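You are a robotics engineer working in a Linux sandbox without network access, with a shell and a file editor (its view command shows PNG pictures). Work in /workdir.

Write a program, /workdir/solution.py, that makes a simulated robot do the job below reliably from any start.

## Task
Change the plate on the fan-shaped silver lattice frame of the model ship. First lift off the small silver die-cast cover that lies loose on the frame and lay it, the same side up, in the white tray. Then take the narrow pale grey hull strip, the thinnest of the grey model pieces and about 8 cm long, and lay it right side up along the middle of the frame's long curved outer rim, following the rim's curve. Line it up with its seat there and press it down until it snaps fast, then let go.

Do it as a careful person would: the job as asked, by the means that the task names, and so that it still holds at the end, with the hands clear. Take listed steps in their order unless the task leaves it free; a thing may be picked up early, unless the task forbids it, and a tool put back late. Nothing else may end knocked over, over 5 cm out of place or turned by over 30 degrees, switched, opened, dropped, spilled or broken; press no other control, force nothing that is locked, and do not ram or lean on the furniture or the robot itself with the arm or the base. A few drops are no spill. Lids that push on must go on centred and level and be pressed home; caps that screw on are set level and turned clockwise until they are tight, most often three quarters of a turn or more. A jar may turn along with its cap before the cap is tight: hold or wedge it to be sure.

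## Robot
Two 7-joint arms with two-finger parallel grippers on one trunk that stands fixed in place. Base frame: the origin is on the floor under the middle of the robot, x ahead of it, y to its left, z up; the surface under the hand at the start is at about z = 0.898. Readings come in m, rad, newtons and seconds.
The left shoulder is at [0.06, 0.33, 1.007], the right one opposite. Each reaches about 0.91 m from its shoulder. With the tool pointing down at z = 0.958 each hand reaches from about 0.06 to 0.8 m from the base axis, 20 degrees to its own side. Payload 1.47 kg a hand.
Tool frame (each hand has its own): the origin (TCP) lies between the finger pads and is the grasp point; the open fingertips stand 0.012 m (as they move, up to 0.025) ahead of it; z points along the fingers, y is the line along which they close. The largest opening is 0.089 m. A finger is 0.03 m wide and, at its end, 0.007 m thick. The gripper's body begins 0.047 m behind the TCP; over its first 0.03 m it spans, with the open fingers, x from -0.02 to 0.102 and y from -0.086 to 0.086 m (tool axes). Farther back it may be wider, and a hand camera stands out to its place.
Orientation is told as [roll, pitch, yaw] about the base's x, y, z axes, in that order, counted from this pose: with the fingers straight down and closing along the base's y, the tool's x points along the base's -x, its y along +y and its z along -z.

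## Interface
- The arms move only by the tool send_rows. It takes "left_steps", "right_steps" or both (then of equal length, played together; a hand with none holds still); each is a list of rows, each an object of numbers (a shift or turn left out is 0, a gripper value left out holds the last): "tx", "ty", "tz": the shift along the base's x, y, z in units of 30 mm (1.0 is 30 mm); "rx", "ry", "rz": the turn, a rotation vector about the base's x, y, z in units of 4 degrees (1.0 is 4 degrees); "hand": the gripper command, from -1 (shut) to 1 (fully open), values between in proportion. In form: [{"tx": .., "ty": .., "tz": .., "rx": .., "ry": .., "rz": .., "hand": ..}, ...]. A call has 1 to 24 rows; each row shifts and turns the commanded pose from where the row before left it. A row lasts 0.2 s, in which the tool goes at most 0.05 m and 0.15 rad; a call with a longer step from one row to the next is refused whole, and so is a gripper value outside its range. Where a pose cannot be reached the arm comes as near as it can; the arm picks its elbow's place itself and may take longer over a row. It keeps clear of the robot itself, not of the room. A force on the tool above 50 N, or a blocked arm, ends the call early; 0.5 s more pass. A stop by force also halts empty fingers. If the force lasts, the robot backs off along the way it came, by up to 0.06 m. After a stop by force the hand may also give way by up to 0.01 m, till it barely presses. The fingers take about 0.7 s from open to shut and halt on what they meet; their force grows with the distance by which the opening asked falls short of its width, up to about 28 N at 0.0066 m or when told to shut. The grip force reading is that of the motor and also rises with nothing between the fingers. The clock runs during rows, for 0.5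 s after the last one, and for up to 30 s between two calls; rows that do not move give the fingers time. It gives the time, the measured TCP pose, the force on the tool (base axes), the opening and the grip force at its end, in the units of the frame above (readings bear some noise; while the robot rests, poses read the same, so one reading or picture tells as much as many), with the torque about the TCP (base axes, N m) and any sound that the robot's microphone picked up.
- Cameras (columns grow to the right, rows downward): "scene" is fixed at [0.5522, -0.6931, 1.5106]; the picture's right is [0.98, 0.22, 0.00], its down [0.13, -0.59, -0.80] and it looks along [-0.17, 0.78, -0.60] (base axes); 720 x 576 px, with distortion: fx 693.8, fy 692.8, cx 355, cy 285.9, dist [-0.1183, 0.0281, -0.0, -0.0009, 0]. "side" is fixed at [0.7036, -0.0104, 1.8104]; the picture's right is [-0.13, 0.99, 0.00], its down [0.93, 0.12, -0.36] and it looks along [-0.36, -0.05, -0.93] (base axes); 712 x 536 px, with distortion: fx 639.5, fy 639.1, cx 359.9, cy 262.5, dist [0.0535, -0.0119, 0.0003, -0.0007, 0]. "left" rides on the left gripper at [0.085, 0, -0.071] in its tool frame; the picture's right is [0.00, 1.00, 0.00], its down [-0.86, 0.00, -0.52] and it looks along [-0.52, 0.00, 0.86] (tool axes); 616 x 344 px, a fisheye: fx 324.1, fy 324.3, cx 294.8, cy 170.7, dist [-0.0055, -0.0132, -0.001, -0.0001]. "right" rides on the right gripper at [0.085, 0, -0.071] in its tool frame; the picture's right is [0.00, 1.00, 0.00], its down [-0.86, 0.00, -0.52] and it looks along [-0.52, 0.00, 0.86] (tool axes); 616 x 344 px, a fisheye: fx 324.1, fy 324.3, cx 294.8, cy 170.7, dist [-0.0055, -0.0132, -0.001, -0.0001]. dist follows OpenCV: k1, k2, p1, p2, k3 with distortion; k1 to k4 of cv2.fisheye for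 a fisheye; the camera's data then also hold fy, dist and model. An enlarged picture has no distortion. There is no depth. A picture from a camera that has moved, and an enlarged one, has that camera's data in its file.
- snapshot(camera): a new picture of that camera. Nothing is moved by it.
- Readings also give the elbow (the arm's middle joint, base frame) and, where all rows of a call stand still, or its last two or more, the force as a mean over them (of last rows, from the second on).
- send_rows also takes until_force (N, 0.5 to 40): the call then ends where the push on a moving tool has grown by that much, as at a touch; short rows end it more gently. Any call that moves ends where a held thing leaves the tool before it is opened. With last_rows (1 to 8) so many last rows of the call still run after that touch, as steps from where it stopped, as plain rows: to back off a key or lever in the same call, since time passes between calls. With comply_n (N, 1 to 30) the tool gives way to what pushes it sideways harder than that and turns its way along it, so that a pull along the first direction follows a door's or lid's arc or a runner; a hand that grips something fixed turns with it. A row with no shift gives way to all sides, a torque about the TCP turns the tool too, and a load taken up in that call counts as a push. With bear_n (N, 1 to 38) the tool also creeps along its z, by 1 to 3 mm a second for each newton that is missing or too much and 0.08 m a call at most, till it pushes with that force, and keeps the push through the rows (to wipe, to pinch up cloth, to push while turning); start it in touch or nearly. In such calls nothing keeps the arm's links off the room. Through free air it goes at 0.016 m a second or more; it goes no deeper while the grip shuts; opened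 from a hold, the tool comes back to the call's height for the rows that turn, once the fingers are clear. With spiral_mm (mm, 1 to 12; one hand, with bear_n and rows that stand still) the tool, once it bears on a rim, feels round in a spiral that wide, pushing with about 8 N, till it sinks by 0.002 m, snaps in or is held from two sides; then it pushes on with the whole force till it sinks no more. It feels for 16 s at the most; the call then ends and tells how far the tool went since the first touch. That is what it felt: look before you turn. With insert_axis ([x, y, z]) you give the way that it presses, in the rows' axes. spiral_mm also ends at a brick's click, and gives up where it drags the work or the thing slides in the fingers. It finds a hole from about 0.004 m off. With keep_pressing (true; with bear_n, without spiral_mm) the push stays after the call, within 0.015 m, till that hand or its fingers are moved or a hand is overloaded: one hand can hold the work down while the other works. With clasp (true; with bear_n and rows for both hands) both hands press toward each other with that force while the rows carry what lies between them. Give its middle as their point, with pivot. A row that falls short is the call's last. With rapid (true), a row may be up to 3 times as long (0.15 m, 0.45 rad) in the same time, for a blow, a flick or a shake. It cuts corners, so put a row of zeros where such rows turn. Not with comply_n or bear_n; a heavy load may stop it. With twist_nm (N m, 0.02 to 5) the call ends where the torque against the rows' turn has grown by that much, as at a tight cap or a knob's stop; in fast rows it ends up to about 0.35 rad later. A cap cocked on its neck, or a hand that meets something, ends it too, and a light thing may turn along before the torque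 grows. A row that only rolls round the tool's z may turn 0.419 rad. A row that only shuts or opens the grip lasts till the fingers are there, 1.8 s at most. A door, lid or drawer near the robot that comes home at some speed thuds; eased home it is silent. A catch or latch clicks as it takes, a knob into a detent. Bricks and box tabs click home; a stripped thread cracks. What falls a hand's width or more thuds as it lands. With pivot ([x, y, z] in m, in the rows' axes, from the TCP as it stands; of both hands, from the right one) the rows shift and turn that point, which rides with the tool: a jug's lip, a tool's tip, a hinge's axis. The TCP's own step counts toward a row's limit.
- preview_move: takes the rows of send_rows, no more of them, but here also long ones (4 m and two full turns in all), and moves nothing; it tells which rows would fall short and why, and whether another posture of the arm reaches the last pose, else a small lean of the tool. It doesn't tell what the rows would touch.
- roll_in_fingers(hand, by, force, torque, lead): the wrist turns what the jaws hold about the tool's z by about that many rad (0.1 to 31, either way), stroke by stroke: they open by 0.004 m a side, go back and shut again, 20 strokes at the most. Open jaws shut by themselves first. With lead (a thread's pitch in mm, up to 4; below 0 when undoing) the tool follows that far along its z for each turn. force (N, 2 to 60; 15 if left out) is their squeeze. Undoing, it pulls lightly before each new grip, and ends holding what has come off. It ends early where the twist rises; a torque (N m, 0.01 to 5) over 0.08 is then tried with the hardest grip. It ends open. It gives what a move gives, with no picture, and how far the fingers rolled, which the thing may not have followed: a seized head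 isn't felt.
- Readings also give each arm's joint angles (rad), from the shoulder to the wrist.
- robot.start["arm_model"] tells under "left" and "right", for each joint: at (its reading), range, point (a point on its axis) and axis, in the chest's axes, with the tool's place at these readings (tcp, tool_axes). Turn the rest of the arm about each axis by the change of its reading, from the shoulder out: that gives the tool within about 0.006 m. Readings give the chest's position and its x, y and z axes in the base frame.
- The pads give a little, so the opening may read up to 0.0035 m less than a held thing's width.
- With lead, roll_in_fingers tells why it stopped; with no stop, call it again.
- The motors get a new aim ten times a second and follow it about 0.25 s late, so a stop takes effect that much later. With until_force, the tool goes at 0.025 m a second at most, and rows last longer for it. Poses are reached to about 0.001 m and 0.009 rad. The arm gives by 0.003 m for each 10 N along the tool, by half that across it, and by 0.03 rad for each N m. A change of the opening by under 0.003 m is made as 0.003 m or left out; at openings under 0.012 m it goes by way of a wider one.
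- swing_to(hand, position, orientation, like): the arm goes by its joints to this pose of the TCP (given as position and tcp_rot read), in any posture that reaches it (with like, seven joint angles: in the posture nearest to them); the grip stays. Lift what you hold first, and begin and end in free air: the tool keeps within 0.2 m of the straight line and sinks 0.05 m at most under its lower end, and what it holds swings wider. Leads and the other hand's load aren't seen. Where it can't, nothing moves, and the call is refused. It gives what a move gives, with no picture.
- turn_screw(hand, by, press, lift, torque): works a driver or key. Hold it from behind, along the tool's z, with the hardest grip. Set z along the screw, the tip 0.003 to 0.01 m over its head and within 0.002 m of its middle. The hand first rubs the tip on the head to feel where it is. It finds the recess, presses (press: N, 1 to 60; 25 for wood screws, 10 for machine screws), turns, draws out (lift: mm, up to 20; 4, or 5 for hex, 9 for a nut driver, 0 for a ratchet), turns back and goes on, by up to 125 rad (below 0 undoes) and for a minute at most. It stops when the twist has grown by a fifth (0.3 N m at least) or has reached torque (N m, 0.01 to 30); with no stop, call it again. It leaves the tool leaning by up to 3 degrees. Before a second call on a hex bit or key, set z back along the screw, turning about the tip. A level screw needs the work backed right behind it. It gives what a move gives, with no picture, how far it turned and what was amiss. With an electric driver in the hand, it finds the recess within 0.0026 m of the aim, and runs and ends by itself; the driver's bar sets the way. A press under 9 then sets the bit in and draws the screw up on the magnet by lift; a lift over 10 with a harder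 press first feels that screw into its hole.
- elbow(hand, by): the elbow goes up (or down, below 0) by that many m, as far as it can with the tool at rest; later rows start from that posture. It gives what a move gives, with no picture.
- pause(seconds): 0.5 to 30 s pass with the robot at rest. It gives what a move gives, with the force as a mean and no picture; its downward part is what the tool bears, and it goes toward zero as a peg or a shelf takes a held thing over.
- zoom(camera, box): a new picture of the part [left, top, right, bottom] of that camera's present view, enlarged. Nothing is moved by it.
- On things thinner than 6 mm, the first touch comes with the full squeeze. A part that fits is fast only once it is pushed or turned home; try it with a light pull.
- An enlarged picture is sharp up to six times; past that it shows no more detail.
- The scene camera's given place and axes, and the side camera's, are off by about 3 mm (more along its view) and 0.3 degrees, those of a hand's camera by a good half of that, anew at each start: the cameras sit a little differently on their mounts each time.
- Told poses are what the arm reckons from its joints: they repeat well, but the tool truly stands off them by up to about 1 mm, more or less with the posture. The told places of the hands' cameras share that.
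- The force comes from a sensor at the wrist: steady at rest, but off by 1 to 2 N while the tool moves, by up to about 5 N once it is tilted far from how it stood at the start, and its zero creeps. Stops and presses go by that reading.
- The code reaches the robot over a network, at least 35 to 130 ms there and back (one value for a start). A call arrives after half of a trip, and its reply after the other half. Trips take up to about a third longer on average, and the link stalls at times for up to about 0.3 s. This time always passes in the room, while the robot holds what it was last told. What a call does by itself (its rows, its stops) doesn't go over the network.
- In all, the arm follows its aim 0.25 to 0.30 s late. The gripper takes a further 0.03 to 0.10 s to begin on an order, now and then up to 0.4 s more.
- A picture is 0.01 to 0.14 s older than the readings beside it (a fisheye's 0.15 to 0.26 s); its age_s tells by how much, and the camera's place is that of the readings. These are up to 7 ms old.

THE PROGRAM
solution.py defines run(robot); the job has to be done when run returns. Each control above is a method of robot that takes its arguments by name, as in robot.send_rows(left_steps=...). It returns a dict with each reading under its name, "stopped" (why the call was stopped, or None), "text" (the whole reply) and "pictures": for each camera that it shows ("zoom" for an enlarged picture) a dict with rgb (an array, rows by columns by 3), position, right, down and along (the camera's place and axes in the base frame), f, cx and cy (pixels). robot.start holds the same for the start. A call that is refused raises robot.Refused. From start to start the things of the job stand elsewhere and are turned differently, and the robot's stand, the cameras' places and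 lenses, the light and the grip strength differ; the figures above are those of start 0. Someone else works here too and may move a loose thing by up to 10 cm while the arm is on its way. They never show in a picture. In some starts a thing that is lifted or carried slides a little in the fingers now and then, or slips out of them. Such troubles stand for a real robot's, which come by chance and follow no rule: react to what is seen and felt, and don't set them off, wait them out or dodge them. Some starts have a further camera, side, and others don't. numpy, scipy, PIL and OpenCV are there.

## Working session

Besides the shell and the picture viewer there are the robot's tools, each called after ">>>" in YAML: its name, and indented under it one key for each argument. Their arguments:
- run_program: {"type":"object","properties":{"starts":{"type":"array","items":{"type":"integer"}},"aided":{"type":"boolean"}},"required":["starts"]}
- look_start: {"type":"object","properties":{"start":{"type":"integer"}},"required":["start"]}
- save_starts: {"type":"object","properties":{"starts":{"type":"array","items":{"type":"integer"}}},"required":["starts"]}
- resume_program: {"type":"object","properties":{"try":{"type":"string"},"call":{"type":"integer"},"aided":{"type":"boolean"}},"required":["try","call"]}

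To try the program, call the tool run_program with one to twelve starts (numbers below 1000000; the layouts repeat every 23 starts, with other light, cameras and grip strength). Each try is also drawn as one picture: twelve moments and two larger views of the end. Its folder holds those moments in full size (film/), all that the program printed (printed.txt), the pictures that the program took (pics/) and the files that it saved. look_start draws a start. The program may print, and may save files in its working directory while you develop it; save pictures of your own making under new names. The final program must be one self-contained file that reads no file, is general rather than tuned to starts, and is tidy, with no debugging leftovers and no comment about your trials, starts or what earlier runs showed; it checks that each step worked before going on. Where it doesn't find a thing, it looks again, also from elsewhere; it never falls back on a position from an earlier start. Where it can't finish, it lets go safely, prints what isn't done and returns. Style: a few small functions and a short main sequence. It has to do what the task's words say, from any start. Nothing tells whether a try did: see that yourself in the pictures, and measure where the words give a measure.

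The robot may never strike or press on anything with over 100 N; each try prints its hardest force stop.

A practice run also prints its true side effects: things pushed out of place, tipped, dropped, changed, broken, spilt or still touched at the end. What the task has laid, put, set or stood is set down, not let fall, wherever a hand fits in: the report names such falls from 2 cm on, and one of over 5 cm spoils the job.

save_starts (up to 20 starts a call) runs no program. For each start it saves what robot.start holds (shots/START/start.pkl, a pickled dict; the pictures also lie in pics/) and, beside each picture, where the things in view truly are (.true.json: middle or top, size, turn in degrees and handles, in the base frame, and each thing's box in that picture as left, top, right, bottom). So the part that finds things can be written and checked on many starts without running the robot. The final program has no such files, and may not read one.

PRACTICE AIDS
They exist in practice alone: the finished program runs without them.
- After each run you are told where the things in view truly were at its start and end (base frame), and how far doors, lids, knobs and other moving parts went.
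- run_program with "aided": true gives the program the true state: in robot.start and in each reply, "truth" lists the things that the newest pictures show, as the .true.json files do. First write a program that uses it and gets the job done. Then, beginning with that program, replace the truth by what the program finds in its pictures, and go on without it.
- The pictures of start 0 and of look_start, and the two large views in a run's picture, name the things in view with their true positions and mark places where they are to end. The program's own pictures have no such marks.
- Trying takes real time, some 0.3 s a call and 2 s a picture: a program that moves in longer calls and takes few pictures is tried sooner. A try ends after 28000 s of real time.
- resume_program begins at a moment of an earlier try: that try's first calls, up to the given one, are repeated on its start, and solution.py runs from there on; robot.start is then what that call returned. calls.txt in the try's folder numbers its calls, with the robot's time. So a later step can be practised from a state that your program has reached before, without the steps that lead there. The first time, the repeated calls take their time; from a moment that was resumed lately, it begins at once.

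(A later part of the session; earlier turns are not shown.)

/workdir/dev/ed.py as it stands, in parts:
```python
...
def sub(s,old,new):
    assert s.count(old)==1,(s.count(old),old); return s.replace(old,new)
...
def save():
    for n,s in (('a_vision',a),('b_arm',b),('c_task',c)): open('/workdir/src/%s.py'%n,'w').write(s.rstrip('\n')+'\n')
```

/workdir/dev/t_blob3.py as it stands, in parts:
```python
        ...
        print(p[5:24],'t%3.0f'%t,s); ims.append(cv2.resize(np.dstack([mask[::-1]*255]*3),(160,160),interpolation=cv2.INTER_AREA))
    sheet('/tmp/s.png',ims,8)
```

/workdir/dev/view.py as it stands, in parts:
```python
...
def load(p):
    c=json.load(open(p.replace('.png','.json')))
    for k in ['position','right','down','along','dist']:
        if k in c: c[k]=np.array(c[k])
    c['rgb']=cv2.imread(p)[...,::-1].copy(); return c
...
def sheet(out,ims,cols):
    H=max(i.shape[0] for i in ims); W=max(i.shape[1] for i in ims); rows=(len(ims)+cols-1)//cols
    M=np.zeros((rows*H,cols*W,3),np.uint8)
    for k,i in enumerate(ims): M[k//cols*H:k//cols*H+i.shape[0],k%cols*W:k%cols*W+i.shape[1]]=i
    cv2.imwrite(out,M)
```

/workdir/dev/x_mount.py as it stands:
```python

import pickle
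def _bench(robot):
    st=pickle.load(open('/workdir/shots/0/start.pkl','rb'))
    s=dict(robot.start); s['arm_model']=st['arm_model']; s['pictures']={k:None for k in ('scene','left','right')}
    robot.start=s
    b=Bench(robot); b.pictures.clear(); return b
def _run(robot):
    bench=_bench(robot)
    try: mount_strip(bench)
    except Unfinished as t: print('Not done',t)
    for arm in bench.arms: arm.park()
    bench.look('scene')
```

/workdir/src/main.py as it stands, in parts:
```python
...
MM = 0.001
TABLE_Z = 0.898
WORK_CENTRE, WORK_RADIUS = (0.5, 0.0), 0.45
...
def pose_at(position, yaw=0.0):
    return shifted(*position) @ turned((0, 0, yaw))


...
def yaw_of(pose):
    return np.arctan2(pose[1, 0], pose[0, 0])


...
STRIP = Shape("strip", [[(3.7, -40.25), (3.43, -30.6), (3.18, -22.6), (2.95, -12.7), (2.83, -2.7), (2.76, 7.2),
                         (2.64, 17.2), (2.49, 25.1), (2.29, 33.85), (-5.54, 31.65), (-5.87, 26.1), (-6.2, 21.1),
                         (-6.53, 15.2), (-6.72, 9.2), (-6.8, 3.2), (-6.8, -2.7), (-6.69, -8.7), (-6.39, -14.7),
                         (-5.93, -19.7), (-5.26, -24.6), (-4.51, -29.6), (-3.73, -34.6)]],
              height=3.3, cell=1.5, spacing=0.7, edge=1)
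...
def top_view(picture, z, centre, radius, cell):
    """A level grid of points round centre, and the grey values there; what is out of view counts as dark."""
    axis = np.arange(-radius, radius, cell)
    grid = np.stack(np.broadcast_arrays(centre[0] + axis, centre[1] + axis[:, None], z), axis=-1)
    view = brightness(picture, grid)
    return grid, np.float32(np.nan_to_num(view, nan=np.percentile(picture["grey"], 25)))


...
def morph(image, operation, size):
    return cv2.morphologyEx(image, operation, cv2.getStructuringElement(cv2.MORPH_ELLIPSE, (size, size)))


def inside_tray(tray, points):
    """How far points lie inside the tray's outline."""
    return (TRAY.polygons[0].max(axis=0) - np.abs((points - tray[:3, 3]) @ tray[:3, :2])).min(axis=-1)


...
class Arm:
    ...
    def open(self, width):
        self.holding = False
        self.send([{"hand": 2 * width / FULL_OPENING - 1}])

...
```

```bash
cd /workdir; cat dev/lone.py; echo ------; cat dev/lone_t1.py; echo ------; cat dev/view.py; echo -----; cat dev/ed.py; echo ----; cat dev/tail.py; ls runs/079_start16; ls runs/079_start16/pics | head -60; cat runs/079_start16/calls.txt | head -130
```

```text
exec(open('/workdir/dev/view.py').read())
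def lone_strips(picture, dbg=None):
    grid, view = top_view(picture, TABLE_Z + STRIP.height, WORK_CENTRE, WORK_RADIUS, MM)
    view = np.log(cv2.GaussianBlur(view, (0, 0), 0.7) + 10)
    relief = morph(view, cv2.MORPH_TOPHAT, 21)
    bright = np.uint8((relief > 0.35) & (view > np.median(view) + 0.15))
    count, patches = cv2.connectedComponents(morph(bright, cv2.MORPH_DILATE, 17))
    if dbg is not None: dbg.append((view, bright))
    points, patches, rel = grid[bright > 0], patches[bright > 0], relief[bright > 0]
    for patch in range(1, count):
        mine = points[patches == patch]
        (x, y), size, degrees = cv2.minAreaRect(np.float32(mine[:, :2] / MM))
        if 55 < max(size) < 95 and min(size) < 20 and len(mine) > 1.5 * max(size):
            yield pose_at((x * MM, y * MM, TABLE_Z + STRIP.height), np.radians(degrees + 90 * (size[0] > size[1]))), size, len(mine), np.median(rel[patches == patch])
------
exec(open('/workdir/dev/lone.py').read())
import time,re
d='runs/079_start16/pics/'
fs=sorted([f for f in glob.glob(d+'*.png') if 'zoom' not in f],key=lambda f:int(f.split('/')[-1].split('_')[0]))
t=time.time(); hit={};fp=[]
for f in fs:
    n=f.split('/')[-1][:-4]; k=int(n.split('_')[0]); cam=n.split('_')[1]
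    r=list(lone_strips(load(f)))
    good=[q for q in r if distance(q[0],pose_at((0.39,0.12,0)))<0.05]
    hit.setdefault(cam,[]).append(bool(good))
    if 75<k<135 and good: print(n,fmt(good[0][0]),np.round(good[0][1]),good[0][2],'%.2f'%good[0][3])
    fp+=[(n,np.round(q[0][:2,3]*1000).tolist(),np.round(q[1]).tolist(),q[2],round(float(q[3]),2)) for q in r if not any(q is g for g in good)]
print({c:(sum(v),len(v)) for c,v in hit.items()},'%.2fs each'%((time.time()-t)/len(fs)))
print(len(fp),fp[:14])
------
import json,sys,glob,os
exec(open('/workdir/src/main.py').read())
def load(p):
    c=json.load(open(p.replace('.png','.json')))
    for k in ['position','right','down','along','dist']:
        if k in c: c[k]=np.array(c[k])
    c['rgb']=cv2.imread(p)[...,::-1].copy(); return c
def fmt(p):
    return 'None' if p is None else '(%.2f %.2f %.2f | %.2f %.2f %.2f)' % (*(p[:3,3]*1000), *Rotation.from_matrix(p[:3,:3]).as_euler('xyz',degrees=True))
def draw(pic,*pairs,scale=1):
    im=cv2.resize(pic['rgb'][...,::-1].copy(),None,fx=scale,fy=scale,interpolation=cv2.INTER_CUBIC)
    for shape,pose in pairs:
        if pose is None: continue
        P=shape.points@pose[:3,:3].T+pose[:3,3]; N=shape.normals@pose[:3,:3].T
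        pixel=np.linalg.norm(pose[:3,3]-pic['position'])/pic['f']; fin=max(1e-3,2.5*pixel)
        off,clear,seen=edge_offsets(pic,P,N,fin,0.7*pixel)
        for (u,v),o,c in zip(project(pic,P),off,clear):
            if abs(u)<5000 and abs(v)<5000: cv2.circle(im,(int(((u+.5)*scale-.5)*16),int(((v+.5)*scale-.5)*16)),16,(0,255,0) if c and abs(o)<0.3*fin else (0,0,255),-1,cv2.LINE_AA,4)
    return im
def sheet(out,ims,cols):
    H=max(i.shape[0] for i in ims); W=max(i.shape[1] for i in ims); rows=(len(ims)+cols-1)//cols
    M=np.zeros((rows*H,cols*W,3),np.uint8)
    for k,i in enumerate(ims): M[k//cols*H:k//cols*H+i.shape[0],k%cols*W:k%cols*W+i.shape[1]]=i
    cv2.imwrite(out,M)
-----
import re
def sub(s,old,new):
    assert s.count(old)==1,(s.count(old),old); return s.replace(old,new)
def fn(s,name,new):
    m=re.search(r'^def %s\(.*?(?=^def |^# ---|^class |\Z)'%name,s,re.S|re.M); return s[:m.start()]+(new.strip('\n')+'\n\n\n' if new else '')+s[m.end():]
a=open('/workdir/src/a_vision.py').read(); b=open('/workdir/src/b_arm.py').read(); c=open('/workdir/src/c_task.py').read()
def save():
    for n,s in (('a_vision',a),('b_arm',b),('c_task',c)): open('/workdir/src/%s.py'%n,'w').write(s.rstrip('\n')+'\n')
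----


# ======================================================== dev logging
import sys as _sys
def _fmt(p):
    return 'None' if p is None else '(%.1f %.1f %.1f | %.2f %.2f %.2f)' % (*(p[:3,3]*1000), *Rotation.from_matrix(p[:3,:3]).as_euler('xyz',degrees=True))
_N=[0]; _SEEN={}
class _Spy:
    def __init__(s, r): s.r=r; s.start=r.start; s.Refused=r.Refused; s.tr(r.start)
    def tr(s, r):
        for t in r.get('truth', []):
            if t['name'] in ('narrow hull strip','die-cast hull cover','metal ship frame','parts tray'):
                v=(t.get('centre',t.get('top')),t.get('yaw'),t.get('tilt'))
                if t['name']=='parts tray': v=(v[0][:2],v[1])
                if _SEEN.get(t['name'])!=v: _SEEN[t['name']]=v; print('      TRUE',t['name'],v)
    def __getattr__(s, name):
        def call(**kw):
            r=getattr(s.r,name)(**kw); _N[0]+=1
            who=[f.f_code.co_name for f in (_sys._getframe(i) for i in range(1,4))]
            if name=='send_rows':
                side='left' if 'left_steps' in kw else 'right'
                o={k:v for k,v in kw.items() if not k.endswith('_steps')}
                print('%3d %5.1f %s %s n=%d %s p=%s rot=%s F=%s op=%.1f g=%.0f %s %s'%(_N[0],r['clock'],side[0].upper(),'<'.join(who[1:]),len(kw[side+'_steps']),o or '',
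                    np.round(np.array(r[side+'_position'])*1000,1).tolist(),np.round(np.degrees(r[side+'_tcp_rot']),1).tolist(),r[side+'_contact_force'],r[side+'_opening']*1000,r[side+'_grip_force'],
                    ('STOP '+r['stopped'].split('): ')[-1][:(14 if 'changed by as much' in r['stopped'] else 120)]) if r['stopped'] else '',{k:v for k,v in r.items() if 'heard' in k or 'went' in k or 'short' in k} or ''))
                i=r['text'].find('out of reach')
                if i>=0: print('      SHORT',r['text'][i:i+150].replace('\n',' '),r[side+'_joint angles'])
            else: print('%3d %s %s'%(_N[0],name,kw if name!='swing_to' else kw['hand']))
            s.tr(r)
            return r
        return call
_fit,_cand,_run=fit,candidates,run
def fit(picture, shape, guess, *a, **k):
    r=_fit(picture, shape, guess, *a, **k)
    if _sys._getframe(1).f_code.co_name not in ('<genexpr>','<listcomp>'): print('      fit',shape.name,_fmt(guess),'->',_fmt(r[0]),'%.2f'%r[1])
    return r
def candidates(picture, shape, *a, **k):
    r=list(_cand(picture, shape, *a, **k)); q=sorted(r,key=lambda p:-p[1])
    Z=bool(k)
    if q and (Z or q[0][1]>0.4): print('      find'+('Z' if Z else '')+('g' if picture.get('grey',np.zeros(1)).dtype==np.float32 else ''),'UPT' if shape is UPTURNED else shape.name,_fmt(q[0][0]),' '.join('%.2f'%s for p,s in q[:2]))
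    return r
_find_cover,_bm=find_cover,best_matches
def best_matches(grid,shape,match):
    r=_bm(grid,shape,match); _SEEN['bm']=r; return r
def find_cover(*a):
    r=_find_cover(*a); print('      find_cover',_fmt(r),['%.2f@%.0f,%.0f'%(s,*(p[:2,3]*1000)) for p,s in _SEEN['bm'][:3]]); return r
def run(robot):
    import io, contextlib, traceback
    buf=io.StringIO()
    try:
        with contextlib.redirect_stdout(buf): _run(_Spy(robot))
    finally:
        open('log.txt','w').write(buf.getvalue())
        for l in buf.getvalue().splitlines():
            if l.startswith('Not done'): print(l)
        print('slips',buf.getvalue().count('left the tool'),'short',buf.getvalue().count('SHORT'))
calls.txt
film
film.png
pics
printed.txt
solution.py
000_left.json
000_left.png
000_right.json
000_right.png
000_scene.json
000_scene.png
000_side.json
000_side.png
006_right.json
006_right.png
010_right.json
010_right.png
022_right.json
022_right.png
033_scene.json
033_scene.png
034_right.json
034_right.png
035_left.json
035_left.png
036_side.json
036_side.png
040_scene.json
040_scene.png
041_right.json
041_right.png
042_left.json
042_left.png
043_side.json
043_side.png
047_right.json
047_right.png
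048_scene.json
048_scene.png
049_left.json
049_left.png
051_side.json
051_side.png
052_zoom.json
052_zoom.png
057_scene.json
057_scene.png
058_right.json
058_right.png
059_left.json
059_left.png
060_side.json
060_side.png
064_right.json
064_right.png
065_zoom.json
065_zoom.png
081_scene.json
081_scene.png
082_right.json
082_right.png
083_left.json
083_left.png
084_side.json
084_side.png
1 7.2 s send_rows
2 8.1 s swing_to
3 8.9 s send_rows
4 11.9 s send_rows
5 11.9 s snapshot
6 13.3 s send_rows
7 14.3 s send_rows
8 14.4 s snapshot
9 15.4 s send_rows
10 16.6 s send_rows
11 21.3 s send_rows
12 22.1 s send_rows
13 23.8 s send_rows
14 25.0 s send_rows
15 28.0 s send_rows
16 29.1 s send_rows
17 30.9 s send_rows
18 30.9 s snapshot
19 34.0 s send_rows
20 39.4 s send_rows
21 41.5 s send_rows
22 42.8 s send_rows
23 44.2 s send_rows
24 45.6 s send_rows
25 46.6 s send_rows
26 46.6 s snapshot
27 47.0 s snapshot
28 47.3 s snapshot
29 47.7 s snapshot
30 51.4 s send_rows
31 52.5 s swing_to
32 52.5 s snapshot
33 53.0 s snapshot
34 53.4 s snapshot
35 53.7 s snapshot
36 55.5 s send_rows
37 58.7 s send_rows
38 58.7 s snapshot
39 59.1 s snapshot
40 65.4 s snapshot
41 68.6 s snapshot
42 71.8 s zoom
43 78.7 s send_rows
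44 79.5 s swing_to
45 79.6 s snapshot
46 80.5 s snapshot
47 81.5 s snapshot
48 82.0 s snapshot
49 84.2 s send_rows
50 88.0 s send_rows
51 88.1 s snapshot
52 88.2 s zoom
53 89.7 s send_rows
54 94.6 s send_rows
55 95.9 s send_rows
56 96.8 s send_rows
57 98.0 s send_rows
58 99.6 s send_rows
59 102.1 s send_rows
60 103.1 s send_rows
61 104.5 s send_rows
62 105.3 s send_rows
63 106.7 s send_rows
64 107.5 s send_rows
65 107.6 s snapshot
66 108.2 s snapshot
67 108.9 s snapshot
68 109.5 s snapshot
69 110.2 s zoom
70 111.0 s zoom
71 111.9 s zoom
72 112.7 s zoom
73 113.6 s zoom
74 114.5 s zoom
75 127.5 s zoom
76 128.3 s zoom
77 128.9 s zoom
78 129.8 s zoom
79 130.7 s zoom
80 131.5 s zoom
81 133.7 s send_rows
82 136.3 s send_rows
83 141.7 s send_rows
84 143.2 s send_rows
85 144.2 s send_rows
86 145.6 s send_rows
87 146.6 s send_rows
88 146.6 s snapshot
89 147.4 s snapshot
90 148.1 s snapshot
91 148.7 s snapshot
92 149.4 s zoom
93 150.3 s zoom
94 151.1 s zoom
95 151.8 s zoom
96 152.7 s zoom
97 153.4 s zoom
98 166.6 s zoom
99 167.4 s zoom
100 168.3 s zoom
101 169.2 s zoom
102 170.1 s zoom
103 171.1 s zoom
104 176.4 s send_rows
105 178.1 s swing_to
106 178.1 s snapshot
107 178.9 s snapshot
108 179.7 s snapshot
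109 180.3 s snapshot
110 180.9 s zoom
111 181.8 s zoom
112 182.6 s zoom
113 183.6 s zoom
114 184.7 s zoom
115 185.7 s zoom
116 198.4 s zoom
117 199.4 s zoom
118 200.1 s zoom
119 201.1 s zoom
120 201.9 s zoom
121 202.8 s zoom
122 206.5 s send_rows
123 206.5 s snapshot
124 207.4 s snapshot
125 208.1 s snapshot
126 208.9 s snapshot
127 209.7 s zoom
128 210.5 s zoom
129 211.4 s zoom
130 212.3 s zoom
```

View /workdir/runs/079_start16/film.png

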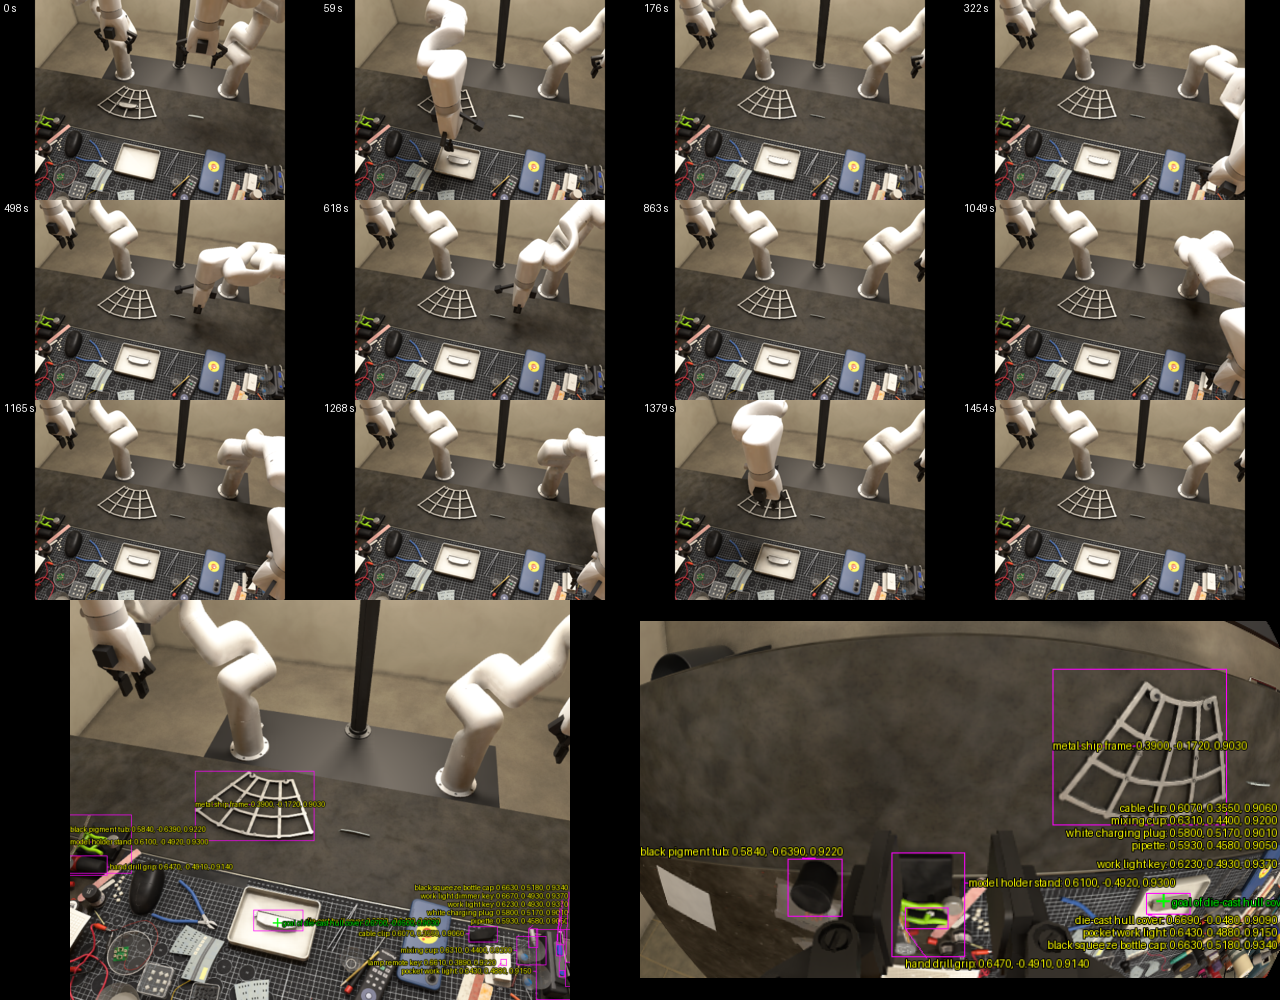

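```bash
cd /workdir; cat > dev/lone_t2.py <<'E'
exec(open('/workdir/dev/lone.py').read())
d='runs/079_start16/pics/'
fs=sorted([f for f in glob.glob(d+'*.png') if 'zoom' not in f],key=lambda f:int(f.split('/')[-1].split('_')[0]))
print([f.split('/')[-1][:-4] for f in fs][:60])
ims=[]
for f in [f for f in fs if 120<int(f.split('/')[-1].split('_')[0])<170][:12]:
    p=load(f)
    grid,view=top_view(p,TABLE_Z+STRIP.height,(0.42,0.1),0.16,MM)
    im=cv2.cvtColor(np.uint8(np.clip(view*1.5,0,255)),cv2.COLOR_GRAY2BGR)
    cv2.putText(im,f.split('/')[-1],(4,14),0,0.5,(0,255,255)); ims.append(im)
sheet('/tmp/s.png',ims,4)
E
python3 dev/lone_t2.py
```

```text
['000_scene', '000_left', '000_right', '000_side', '006_right', '010_right', '022_right', '033_scene', '034_right', '035_left', '036_side', '040_scene', '041_right', '042_left', '043_side', '047_right', '048_scene', '049_left', '051_side', '057_scene', '058_right', '059_left', '060_side', '064_right', '081_scene', '082_right', '083_left', '084_side', '108_scene', '109_right', '110_left', '111_side', '128_scene', '129_right', '130_left', '131_side', '146_scene', '147_right', '148_left', '149_side', '167_scene', '168_right', '169_left', '170_side', '181_scene', '182_right', '183_left', '184_side', '194_left', '202_left', '214_scene', '215_right', '216_left', '217_side', '240_scene', '241_right', '242_left', '243_side', '248_left', '251_left']
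```

View /tmp/s.png

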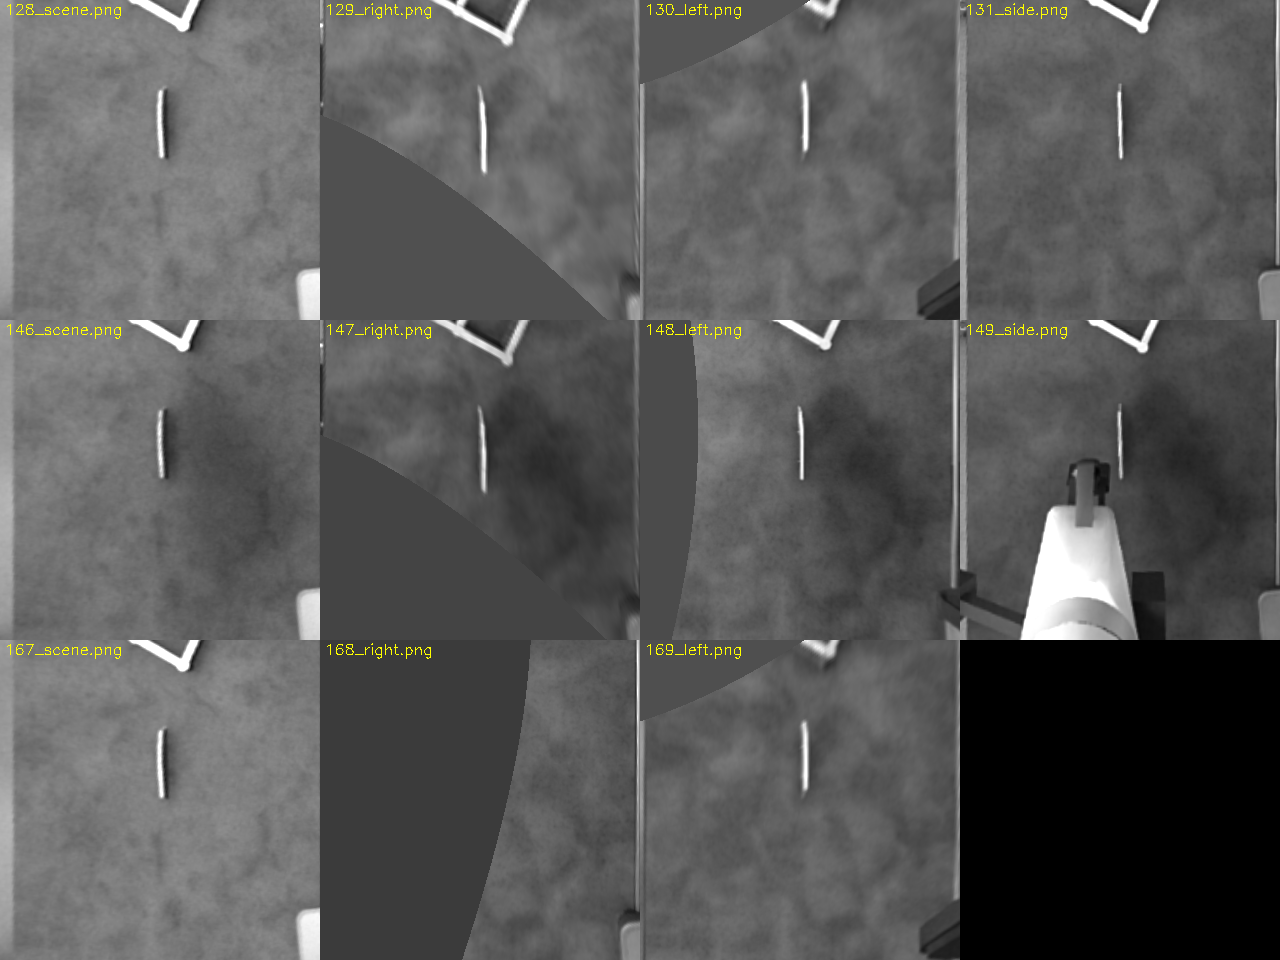

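```bash
cd /workdir; sed -i 's/pose_at((0.39,0.12,0)))<0.05/pose_at((0.422,0.063,0)))<0.025/' dev/lone_t1.py; python3 dev/lone_t1.py; ls shots | head -50; ls runs | awk -F_ '{print $1}' | uniq -c | tr '\n' ' '
```

```text
081_scene (419.68 63.51 901.30 | 0.00 0.00 179.05) [67.  6.] 323 0.63
083_left (424.79 55.97 901.30 | 0.00 0.00 178.15) [72.  8.] 484 0.75
108_scene (419.73 63.52 901.30 | 0.00 0.00 178.98) [67.  6.] 313 0.59
109_right (421.79 63.50 901.30 | 0.00 0.00 178.85) [69.  4.] 297 0.90
111_side (419.58 64.00 901.30 | 0.00 0.00 178.15) [66.  4.] 232 0.85
128_scene (419.68 63.52 901.30 | 0.00 0.00 179.05) [67.  6.] 322 0.63
129_right (422.76 69.94 901.30 | 0.00 0.00 178.09) [86.  7.] 518 0.76
130_left (424.90 55.99 901.30 | 0.00 0.00 178.99) [72.  7.] 489 0.77
131_side (419.48 61.03 901.30 | 0.00 0.00 178.09) [74.  5.] 315 0.74
{'scene': (44, 49), 'left': (23, 85), 'right': (40, 53), 'side': (43, 49)} 0.16s each
145 [('000_scene', [80.0, 39.0], [20.0, 58.0], 583, 0.59), ('000_scene', [402.0, 145.0], [12.0, 73.0], 767, 0.86), ('000_left', [263.0, -180.0], [68.0, 16.0], 623, 0.47), ('000_left', [862.0, -125.0], [15.0, 60.0], 278, 0.47), ('000_left', [397.0, 145.0], [13.0, 73.0], 837, 0.98), ('000_left', [254.0, 413.0], [18.0, 72.0], 713, 0.62), ('000_left', [704.0, 431.0], [60.0, 13.0], 280, 0.55), ('000_right', [255.0, -121.0], [15.0, 57.0], 674, 0.39), ('000_right', [398.0, 150.0], [12.0, 75.0], 856, 1.01), ('000_right', [768.0, 317.0], [8.0, 60.0], 234, 0.37), ('000_side', [239.0, -228.0], [18.0, 75.0], 543, 0.57), ('000_side', [398.0, 144.0], [73.0, 11.0], 752, 1.02), ('033_scene', [452.0, -281.0], [82.0, 18.0], 468, 1.06), ('033_scene', [402.0, 146.0], [73.0, 11.0], 776, 0.88)]
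0
1
10
11
2
3
4
5
6
7
8
9
      1 002       1 003       1 004       1 005       1 006       1 007       1 008       1 009       1 010       1 011       1 012       1 013       1 014       4 015       6 016       3 017       3 018       5 019       1 020       1 021       1 022       1 023       1 024       2 025       1 026       6 027       1 028       1 029       1 030       1 031       1 032       8 033       1 034       1 035       1 036       1 037       1 038       1 039       6 040       1 041       1 042       1 043       1 044       1 045       1 046       1 047       1 048       1 049       2 050       4 051       1 052       1 053       1 054       2 055       1 056       1 057       4 058       1 059       1 060       4 061       8 062       1 063       1 064       1 065       1 066      12 067       1 068       2 069       8 070       1 071       1 072       1 073       1 074       1 075       1 076      12 077      10 078      10 079 
```

```bash
cd /workdir; nproc; cat > dev/lone.py <<'E'
exec(open('/workdir/dev/view.py').read())
def lone_lines(picture, G=0.25, D=15):
    grid, view = top_view(picture, TABLE_Z + STRIP.height, WORK_CENTRE, WORK_RADIUS, MM)
    view = np.log(cv2.GaussianBlur(view, (0, 0), 1) + 10)
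    marks = np.uint8(morph(view, cv2.MORPH_GRADIENT, 5) > G)
    count, patches = cv2.connectedComponents(morph(marks, cv2.MORPH_DILATE, D))
    relief = morph(view, cv2.MORPH_TOPHAT, 21)
    P, points, rel, val = patches[marks > 0], grid[marks > 0], relief[marks > 0], view[marks>0]
    for patch in range(1, count):
        mine = P == patch
        (x, y), size, degrees = cv2.minAreaRect(np.float32(points[mine, :2] / MM))
        if 55 < max(size) < 105 and min(size) < 30:
            ring=np.median(view[(patches==patch)&(marks==0)])
            yield pose_at((x * MM, y * MM, TABLE_Z + STRIP.height), np.radians(degrees + 90 * (size[0] > size[1]))), sorted(size), int(mine.sum()), float(np.percentile(val[mine],85)-ring), float(ring-np.median(view))
E
cat > dev/lone_t3.py <<'E'
exec(open('/workdir/dev/lone.py').read())
import pickle
from multiprocessing import Pool
cv2.setNumThreads(1)
def job(f):
    try: p=load(f)
    except Exception as e: return f,[]
    return f,[(q[0][:2,3].tolist(),yaw_of(q[0]),*q[1:]) for q in lone_lines(p)]
fs=[f for r in ('067','070','077','078','079') for f in glob.glob('runs/%s_start*/pics/*.png'%r) if 'zoom' not in f]
print(len(fs))
with Pool(4) as P: R=P.map(job,fs,20)
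pickle.dump(R,open('/tmp/lone.pkl','wb'))
print(sum(len(r) for f,r in R))
E
time python3 dev/lone_t3.py
```

```text
2
2117
2148
real	3m54.783s
user	6m47.291s
sys	0m53.695s
```

```bash
cd /workdir; cat > dev/lone_t4.py <<'E'
exec(open('/workdir/dev/view.py').read())
import pickle
import matplotlib; matplotlib.use('Agg'); import matplotlib.pyplot as plt
R=pickle.load(open('/tmp/lone.pkl','rb'))
A=np.array([[*q[0],*q[2],q[3],q[4],q[5]] for f,r in R for q in r])
fig,ax=plt.subplots(2,2,figsize=(13,10))
inn=(A[:,0]>0.3)&(A[:,0]<0.5)&(A[:,1]>0.0)&(A[:,1]<0.25)
col=np.where(inn,'g','r')
ax[0,0].scatter(A[:,0],A[:,1],c=col,s=5); ax[0,0].set_title('xy')
ax[0,1].scatter(A[:,2]+np.random.rand(len(A))*.3,A[:,3],c=col,s=5); ax[0,1].set_title('w,l')
ax[1,0].scatter(A[:,5],A[:,6],c=col,s=5); ax[1,0].set_title('contrast, ring')
ax[1,1].scatter(A[:,4]/A[:,3],A[:,5],c=col,s=5); ax[1,1].set_title('fill, contrast')
plt.tight_layout(); plt.savefig('/tmp/s.png',dpi=80)
E
python3 dev/lone_t4.py
```

```text
Traceback (most recent call last):
  File "/workdir/dev/lone_t4.py", line 3, in <module>
    import matplotlib; matplotlib.use('Agg'); import matplotlib.pyplot as plt
    ^^^^^^^^^^^^^^^^^
ModuleNotFoundError: No module named 'matplotlib'
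```

View /tmp/s.png

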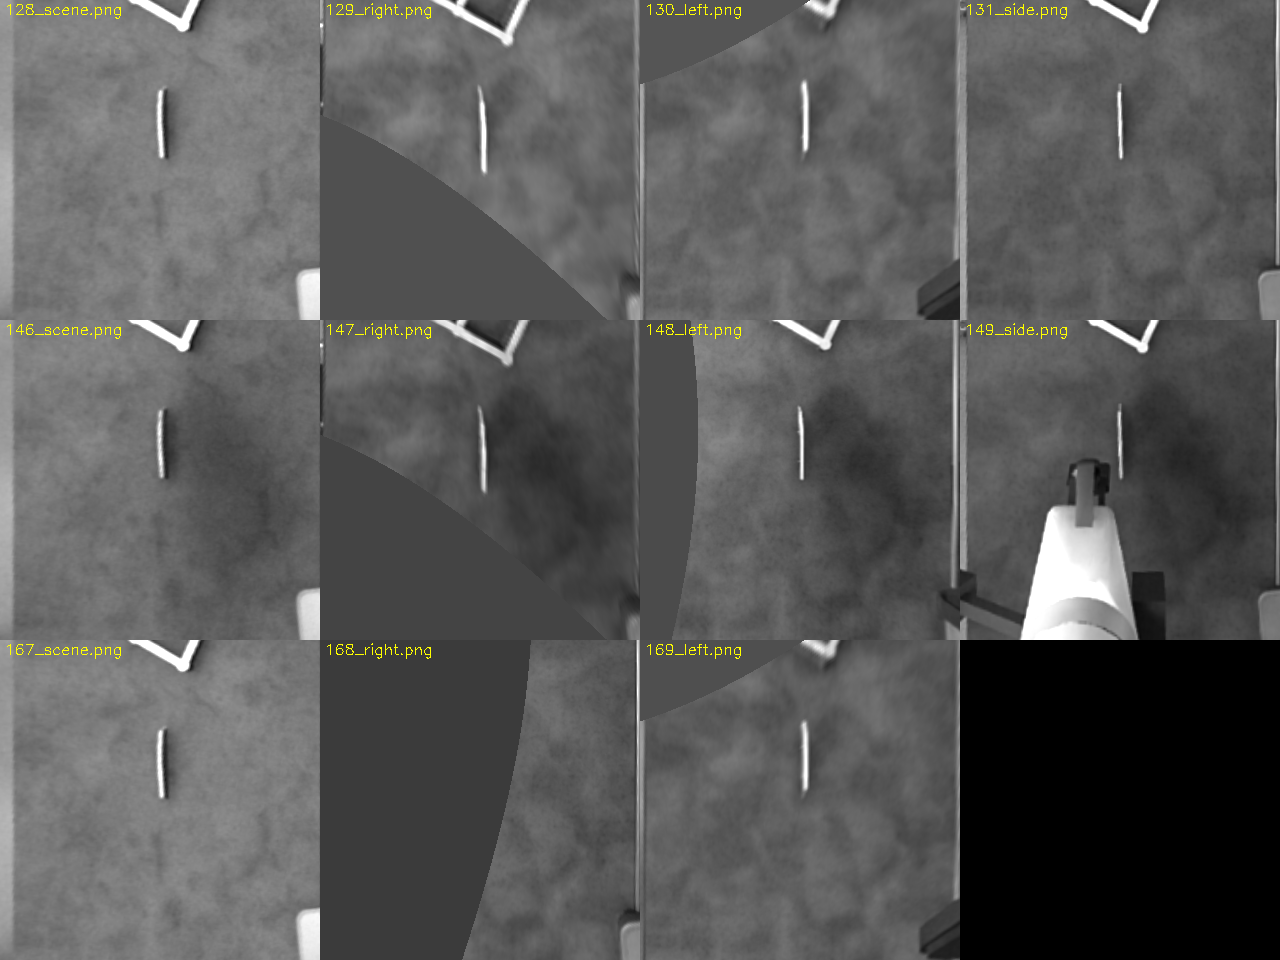

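```bash
cd /workdir; cat > dev/plot.py <<'E'
import numpy as np, cv2
def scat(x,y,good,title,W=600,H=420):
    im=np.full((H,W,3),255,np.uint8); x=np.array(x,float); y=np.array(y,float)
    x0,x1,y0,y1=x.min(),x.max(),y.min(),y.max()
    U=lambda v:int(50+(v-x0)/(x1-x0+1e-9)*(W-70)); V=lambda v:int(H-30-(v-y0)/(y1-y0+1e-9)*(H-55))
    for t in np.linspace(0,1,6):
        cv2.line(im,(U(x0+t*(x1-x0)),20),(U(x0+t*(x1-x0)),H-30),(225,225,225)); cv2.putText(im,'%.2f'%(x0+t*(x1-x0)),(U(x0+t*(x1-x0))-18,H-10),0,0.4,0)
        cv2.line(im,(50,V(y0+t*(y1-y0))),(W-20,V(y0+t*(y1-y0))),(225,225,225)); cv2.putText(im,'%.2f'%(y0+t*(y1-y0)),(2,V(y0+t*(y1-y0))+4),0,0.4,0)
    for a,b,g in zip(x,y,good): cv2.circle(im,(U(a),V(b)),2,(0,160,0) if g else (0,0,255),-1)
    cv2.putText(im,title,(60,14),0,0.5,0); return im
E
cat > dev/lone_t4.py <<'E'
exec(open('/workdir/dev/view.py').read()); exec(open('/workdir/dev/plot.py').read())
import pickle
R=pickle.load(open('/tmp/lone.pkl','rb'))
A=np.array([[*q[0],*q[2],q[3],q[4],q[5]] for f,r in R for q in r])
inn=(A[:,0]>0.3)&(A[:,0]<0.5)&(A[:,1]>0.0)&(A[:,1]<0.25)
sheet('/tmp/s.png',[scat(A[:,0],A[:,1],inn,'x,y'),scat(A[:,2]+np.random.rand(len(A))*.3,A[:,3],inn,'w,l'),scat(A[:,5],A[:,6],inn,'contrast,ring'),scat(A[:,4]/A[:,3],A[:,5],inn,'fill,contrast')],2)
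E
python3 dev/lone_t4.py
```

```text
(no output)
```

View /tmp/s.png

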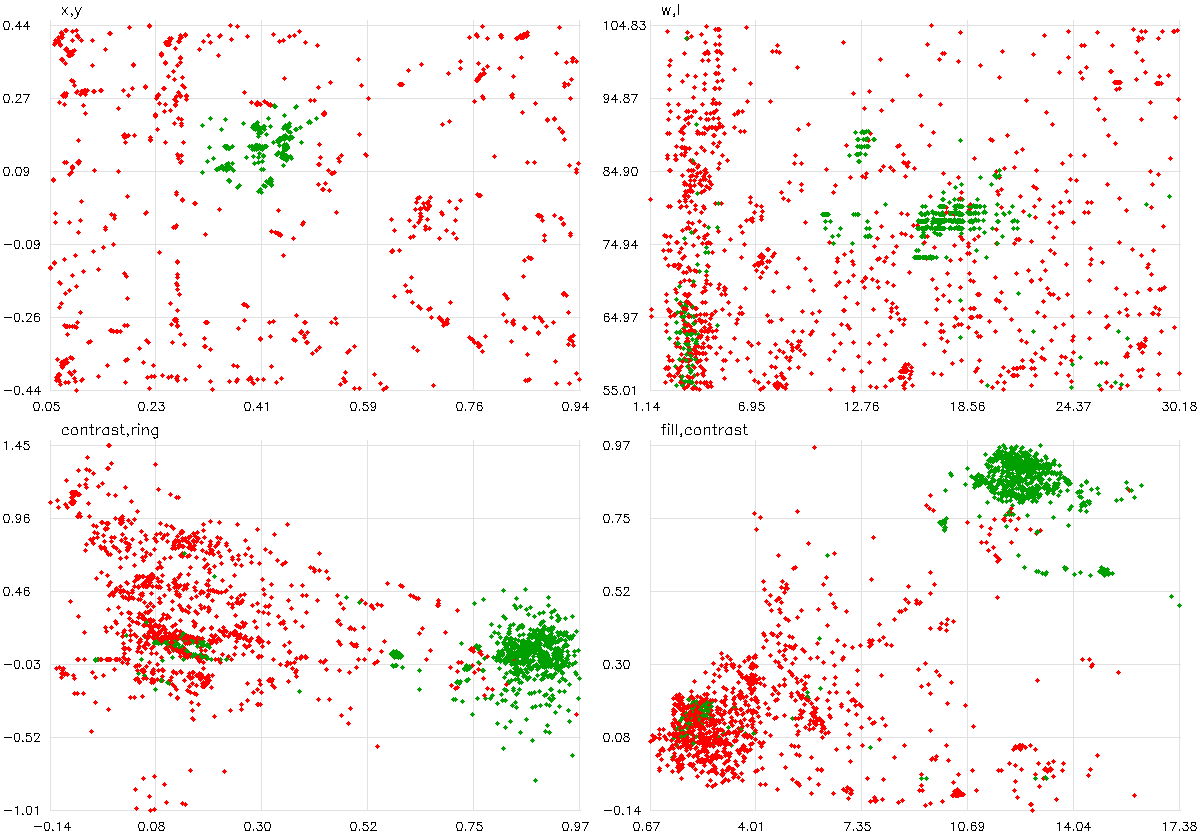

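```bash
cd /workdir; cat > dev/lone_t5.py <<'E'
exec(open('/workdir/dev/view.py').read())
import pickle
R=pickle.load(open('/tmp/lone.pkl','rb'))
ims=[]
for f,r in R:
    for q in r:
        x,y=q[0]; inn=0.3<x<0.5 and 0<y<0.25
        if not inn and q[4]>0.45 and q[3]/q[2][1]>7 or inn and 0.4<q[4]<0.55:
            p=load(f); g,v=top_view(p,TABLE_Z+STRIP.height,(x,y),0.07,MM)
            im=cv2.cvtColor(np.uint8(np.clip(v,0,255)),cv2.COLOR_GRAY2BGR)
            cv2.putText(im,'%s %s'%(f.split('/')[1].replace('_start','s'),f.split('/')[-1][:-4]),(1,10),0,0.33,(0,255,255))
            cv2.putText(im,'%.2f,%.2f c%.2f f%.0f'%(x,y,q[4],q[3]/q[2][1]),(1,122),0,0.33,(0,255,255))
            cv2.putText(im,'w%.0f l%.0f r%.2f'%(*q[2],q[5]),(1,135),0,0.33,(0,255,255)); ims.append(im)
print(len(ims)); sheet('/tmp/s.png',ims[:63],9)
E
python3 dev/lone_t5.py
```

```text
53
```

View /tmp/s.png

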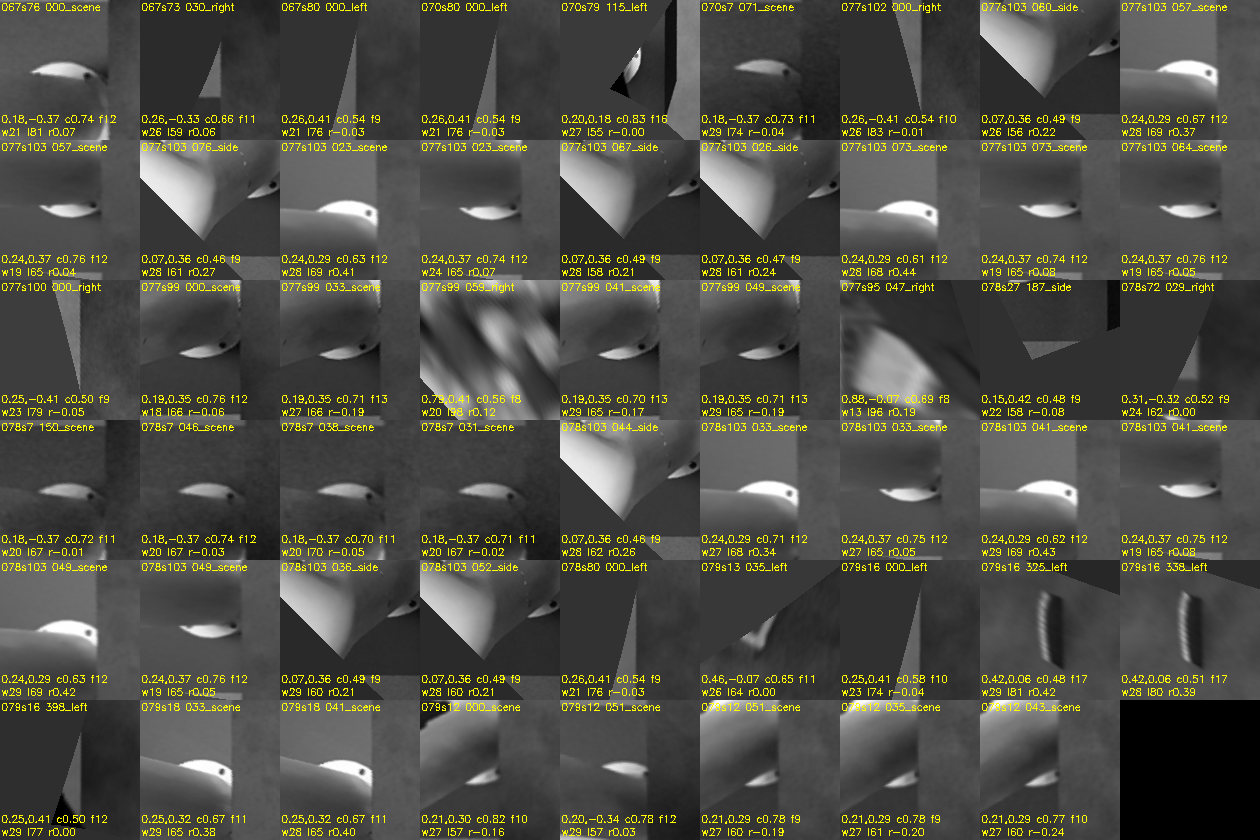

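```bash
cd /workdir; cat dev/withhome.sh; cat build.sh; cat > /tmp/e.py <<'E'
exec(open('dev/ed.py').read())
a=sub(a,'''def inside_tray(tray, points):''','''def lone_lines(picture):
    """Yields the poses of thin bright things of the strip's length that have only bare table round them."""
    grid, view = top_view(picture, TABLE_Z + STRIP.height, WORK_CENTRE, WORK_RADIUS, MM)
    view = np.log(cv2.GaussianBlur(view, (0, 0), 1) + 10)
    edges = morph(view, cv2.MORPH_GRADIENT, 5) > 0.25
    count, patches = cv2.connectedComponents(morph(np.uint8(edges), cv2.MORPH_DILATE, 15))
    for patch in (patches == number for number in range(1, count)):
        middle, size, degrees = cv2.minAreaRect(np.float32(grid[patch & edges][:, :2] / MM))
        if 66 < max(size) < 95 and min(size) < 25 and (view[patch] > np.median(view[patch]) + 0.4).sum() > 150:
            yield pose_at(np.append(middle, 0) * MM + grid[0, 0] * (0, 0, 1), np.radians(degrees + 90 * np.argmin(size)))


def inside_tray(tray, points):''')
save()
E
python3 /tmp/e.py; ./build.sh >/dev/null; cat > dev/lone_t6.py <<'E'
exec(open('/workdir/dev/view.py').read())
import pickle
from multiprocessing import Pool
cv2.setNumThreads(1)
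R=pickle.load(open('/tmp/lone.pkl','rb'))
def job(f):
    return f,[(q[:2,3].tolist(),yaw_of(q)) for q in lone_lines(load(f))]
fs=[f for f,r in R if any(q[4]>0.25 for q in r)]
with Pool(2) as P: S=dict(P.map(job,fs,20))
pickle.dump(S,open('/tmp/lone2.pkl','wb'))
inn=lambda q:0.3<q[0][0]<0.5 and 0<q[0][1]<0.25
miss=[(f,np.round(q[2]),round(q[4],2)) for f,r in R for q in r if inn(q) and q[4]>0.45 and not any(inn(s) for s in S[f])]
print(len(fs),'true',sum(inn(s) for v in S.values() for s in v),'missed',miss)
print([(f[5:],np.round(s[0],2).tolist()) for f,v in S.items() for s in v if not inn(s)])
E
time python3 dev/lone_t6.py
```

```text
#!/bin/sh
# withhome.sh homeX homeY armIndex   (resume right after a loss)
cd /workdir; ./build.sh dev/x_mount.py
sed -i "s/home, arm, gripped = bench.locate(STRIP, lambda: search_strip(bench, None)), None, True/home, arm, gripped = pose_at(($1, $2, 0.9), 0), bench.arms[$3], True; arm.let_go(); arm.open(FULL_OPENING); arm.hover(level(arm.pose), 0.12)/" solution.py; grep -c "gripped = pose_at" solution.py
#!/bin/sh
cd /workdir
cat src/a_vision.py src/b_arm.py src/c_task.py > src/main.py
if [ "$1" = final ]; then cp src/main.py solution.py; else cat src/main.py dev/tail.py $1 > solution.py; fi
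python3 -m py_compile solution.py && wc -l solution.py
914 true 826 missed [('runs/077_start93/pics/067_right.png', array([22., 63.]), 0.8), ('runs/078_start1/pics/047_right.png', array([20., 56.]), 0.63), ('runs/079_start16/pics/325_left.png', array([29., 81.]), 0.48), ('runs/079_start16/pics/338_left.png', array([28., 80.]), 0.51)]
[('067_start76/pics/000_scene.png', [0.18, -0.37]), ('067_start76/pics/051_left.png', [0.86, -0.42]), ('067_start73/pics/072_scene.png', [0.18, 0.03]), ('067_start80/pics/000_left.png', [0.26, 0.41]), ('067_start80/pics/000_side.png', [0.17, 0.24]), ('067_start78/pics/111_side.png', [0.07, -0.37]), ('067_start78/pics/066_scene.png', [0.18, -0.42]), ('067_start69/pics/000_left.png', [0.91, 0.44]), ('067_start70/pics/038_side.png', [0.06, -0.01]), ('067_start70/pics/054_side.png', [0.06, -0.01]), ('067_start70/pics/047_side.png', [0.06, -0.01]), ('067_start70/pics/000_side.png', [0.06, -0.01]), ('067_start71/pics/052_right.png', [0.76, 0.42]), ('070_start1/pics/038_side.png', [0.1, -0.44]), ('070_start1/pics/038_side.png', [0.23, -0.38]), ('070_start30/pics/024_left.png', [0.9, 0.22]), ('070_start30/pics/047_left.png', [0.9, 0.22]), ('070_start30/pics/132_left.png', [0.9, 0.22]), ('070_start30/pics/084_left.png', [0.9, 0.22]), ('070_start80/pics/000_left.png', [0.26, 0.41]), ('070_start80/pics/000_side.png', [0.17, 0.24]), ('070_start27/pics/000_scene.png', [0.27, 0.42]), ('070_start27/pics/089_scene.png', [0.27, 0.42]), ('070_start72/pics/042_right.png', [0.92, 0.3]), ('070_start79/pics/1100_side.png', [0.09, 0.31]), ('070_start79/pics/469_side.png', [0.09, 0.31]), ('070_start79/pics/801_side.png', [0.09, 0.08]), ('070_start79/pics/1349_side.png', [0.09, 0.1]), ('070_start79/pics/394_side.png', [0.09, 0.1]), ('070_start79/pics/236_side.png',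 [0.09, 0.1]), ('070_start79/pics/1306_side.png', [0.09, 0.1]), ('070_start79/pics/1445_side.png', [0.09, 0.09]), ('077_start102/pics/033_scene.png', [0.09, -0.2]), ('077_start94/pics/051_side.png', [0.06, 0.4]), ('077_start94/pics/043_side.png', [0.06, 0.4]), ('077_start94/pics/036_side.png', [0.06, 0.4]), ('077_start93/pics/075_right.png', [0.66, -0.34]), ('077_start101/pics/034_scene.png', [0.09, -0.4]), ('077_start97/pics/037_side.png', [0.07, 0.41]), ('077_start100/pics/000_right.png', [0.25, -0.41]), ('077_start99/pics/000_scene.png', [0.19, 0.35]), ('077_start95/pics/154_right.png', [0.81, 0.42]), ('077_start95/pics/064_right.png', [0.81, 0.42]), ('077_start95/pics/153_scene.png', [0.09, -0.4]), ('077_start95/pics/236_scene.png', [0.09, -0.4]), ('078_start95/pics/041_scene.png', [0.43, -0.42]), ('078_start27/pics/000_scene.png', [0.27, 0.42]), ('078_start27/pics/035_scene.png', [0.27, 0.42]), ('078_start30/pics/098_left.png', [0.9, 0.22]), ('078_start72/pics/139_left.png', [0.51, 0.04]), ('078_start72/pics/339_left.png', [0.51, 0.04]), ('078_start72/pics/338_right.png', [0.81, 0.42]), ('078_start72/pics/338_right.png', [0.77, 0.42]), ('078_start7/pics/150_scene.png', [0.18, -0.37]), ('078_start7/pics/046_scene.png', [0.18, -0.37]), ('078_start7/pics/038_scene.png', [0.18, -0.37]), ('078_start7/pics/031_scene.png', [0.18, -0.37]), ('078_start80/pics/000_left.png', [0.26, 0.41]), ('078_start80/pics/000_side.png', [0.17, 0.24]), ('079_start16/pics/000_left.png', [0.25, 0.41]), ('079_start16/pics/500_scene.png', [0.36, 0.44]), ('079_start16/pics/754_scene.png', [0.37, 0.44]), ('079_start16/pics/663_left.png', [0.83, -0.28]), ('079_start16/pics/169_left.png', [0.83, -0.28]), ('079_start21/pics/033_scene.png', [0.08, 0.43]), ('079_start21/pics/048_scene.png', [0.08, 0.43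]), ('079_start21/pics/040_scene.png', [0.08, 0.43]), ('079_start20/pics/041_left.png', [0.92, -0.32])]
real	1m8.537s
user	1m58.862s
sys	0m15.584s
```

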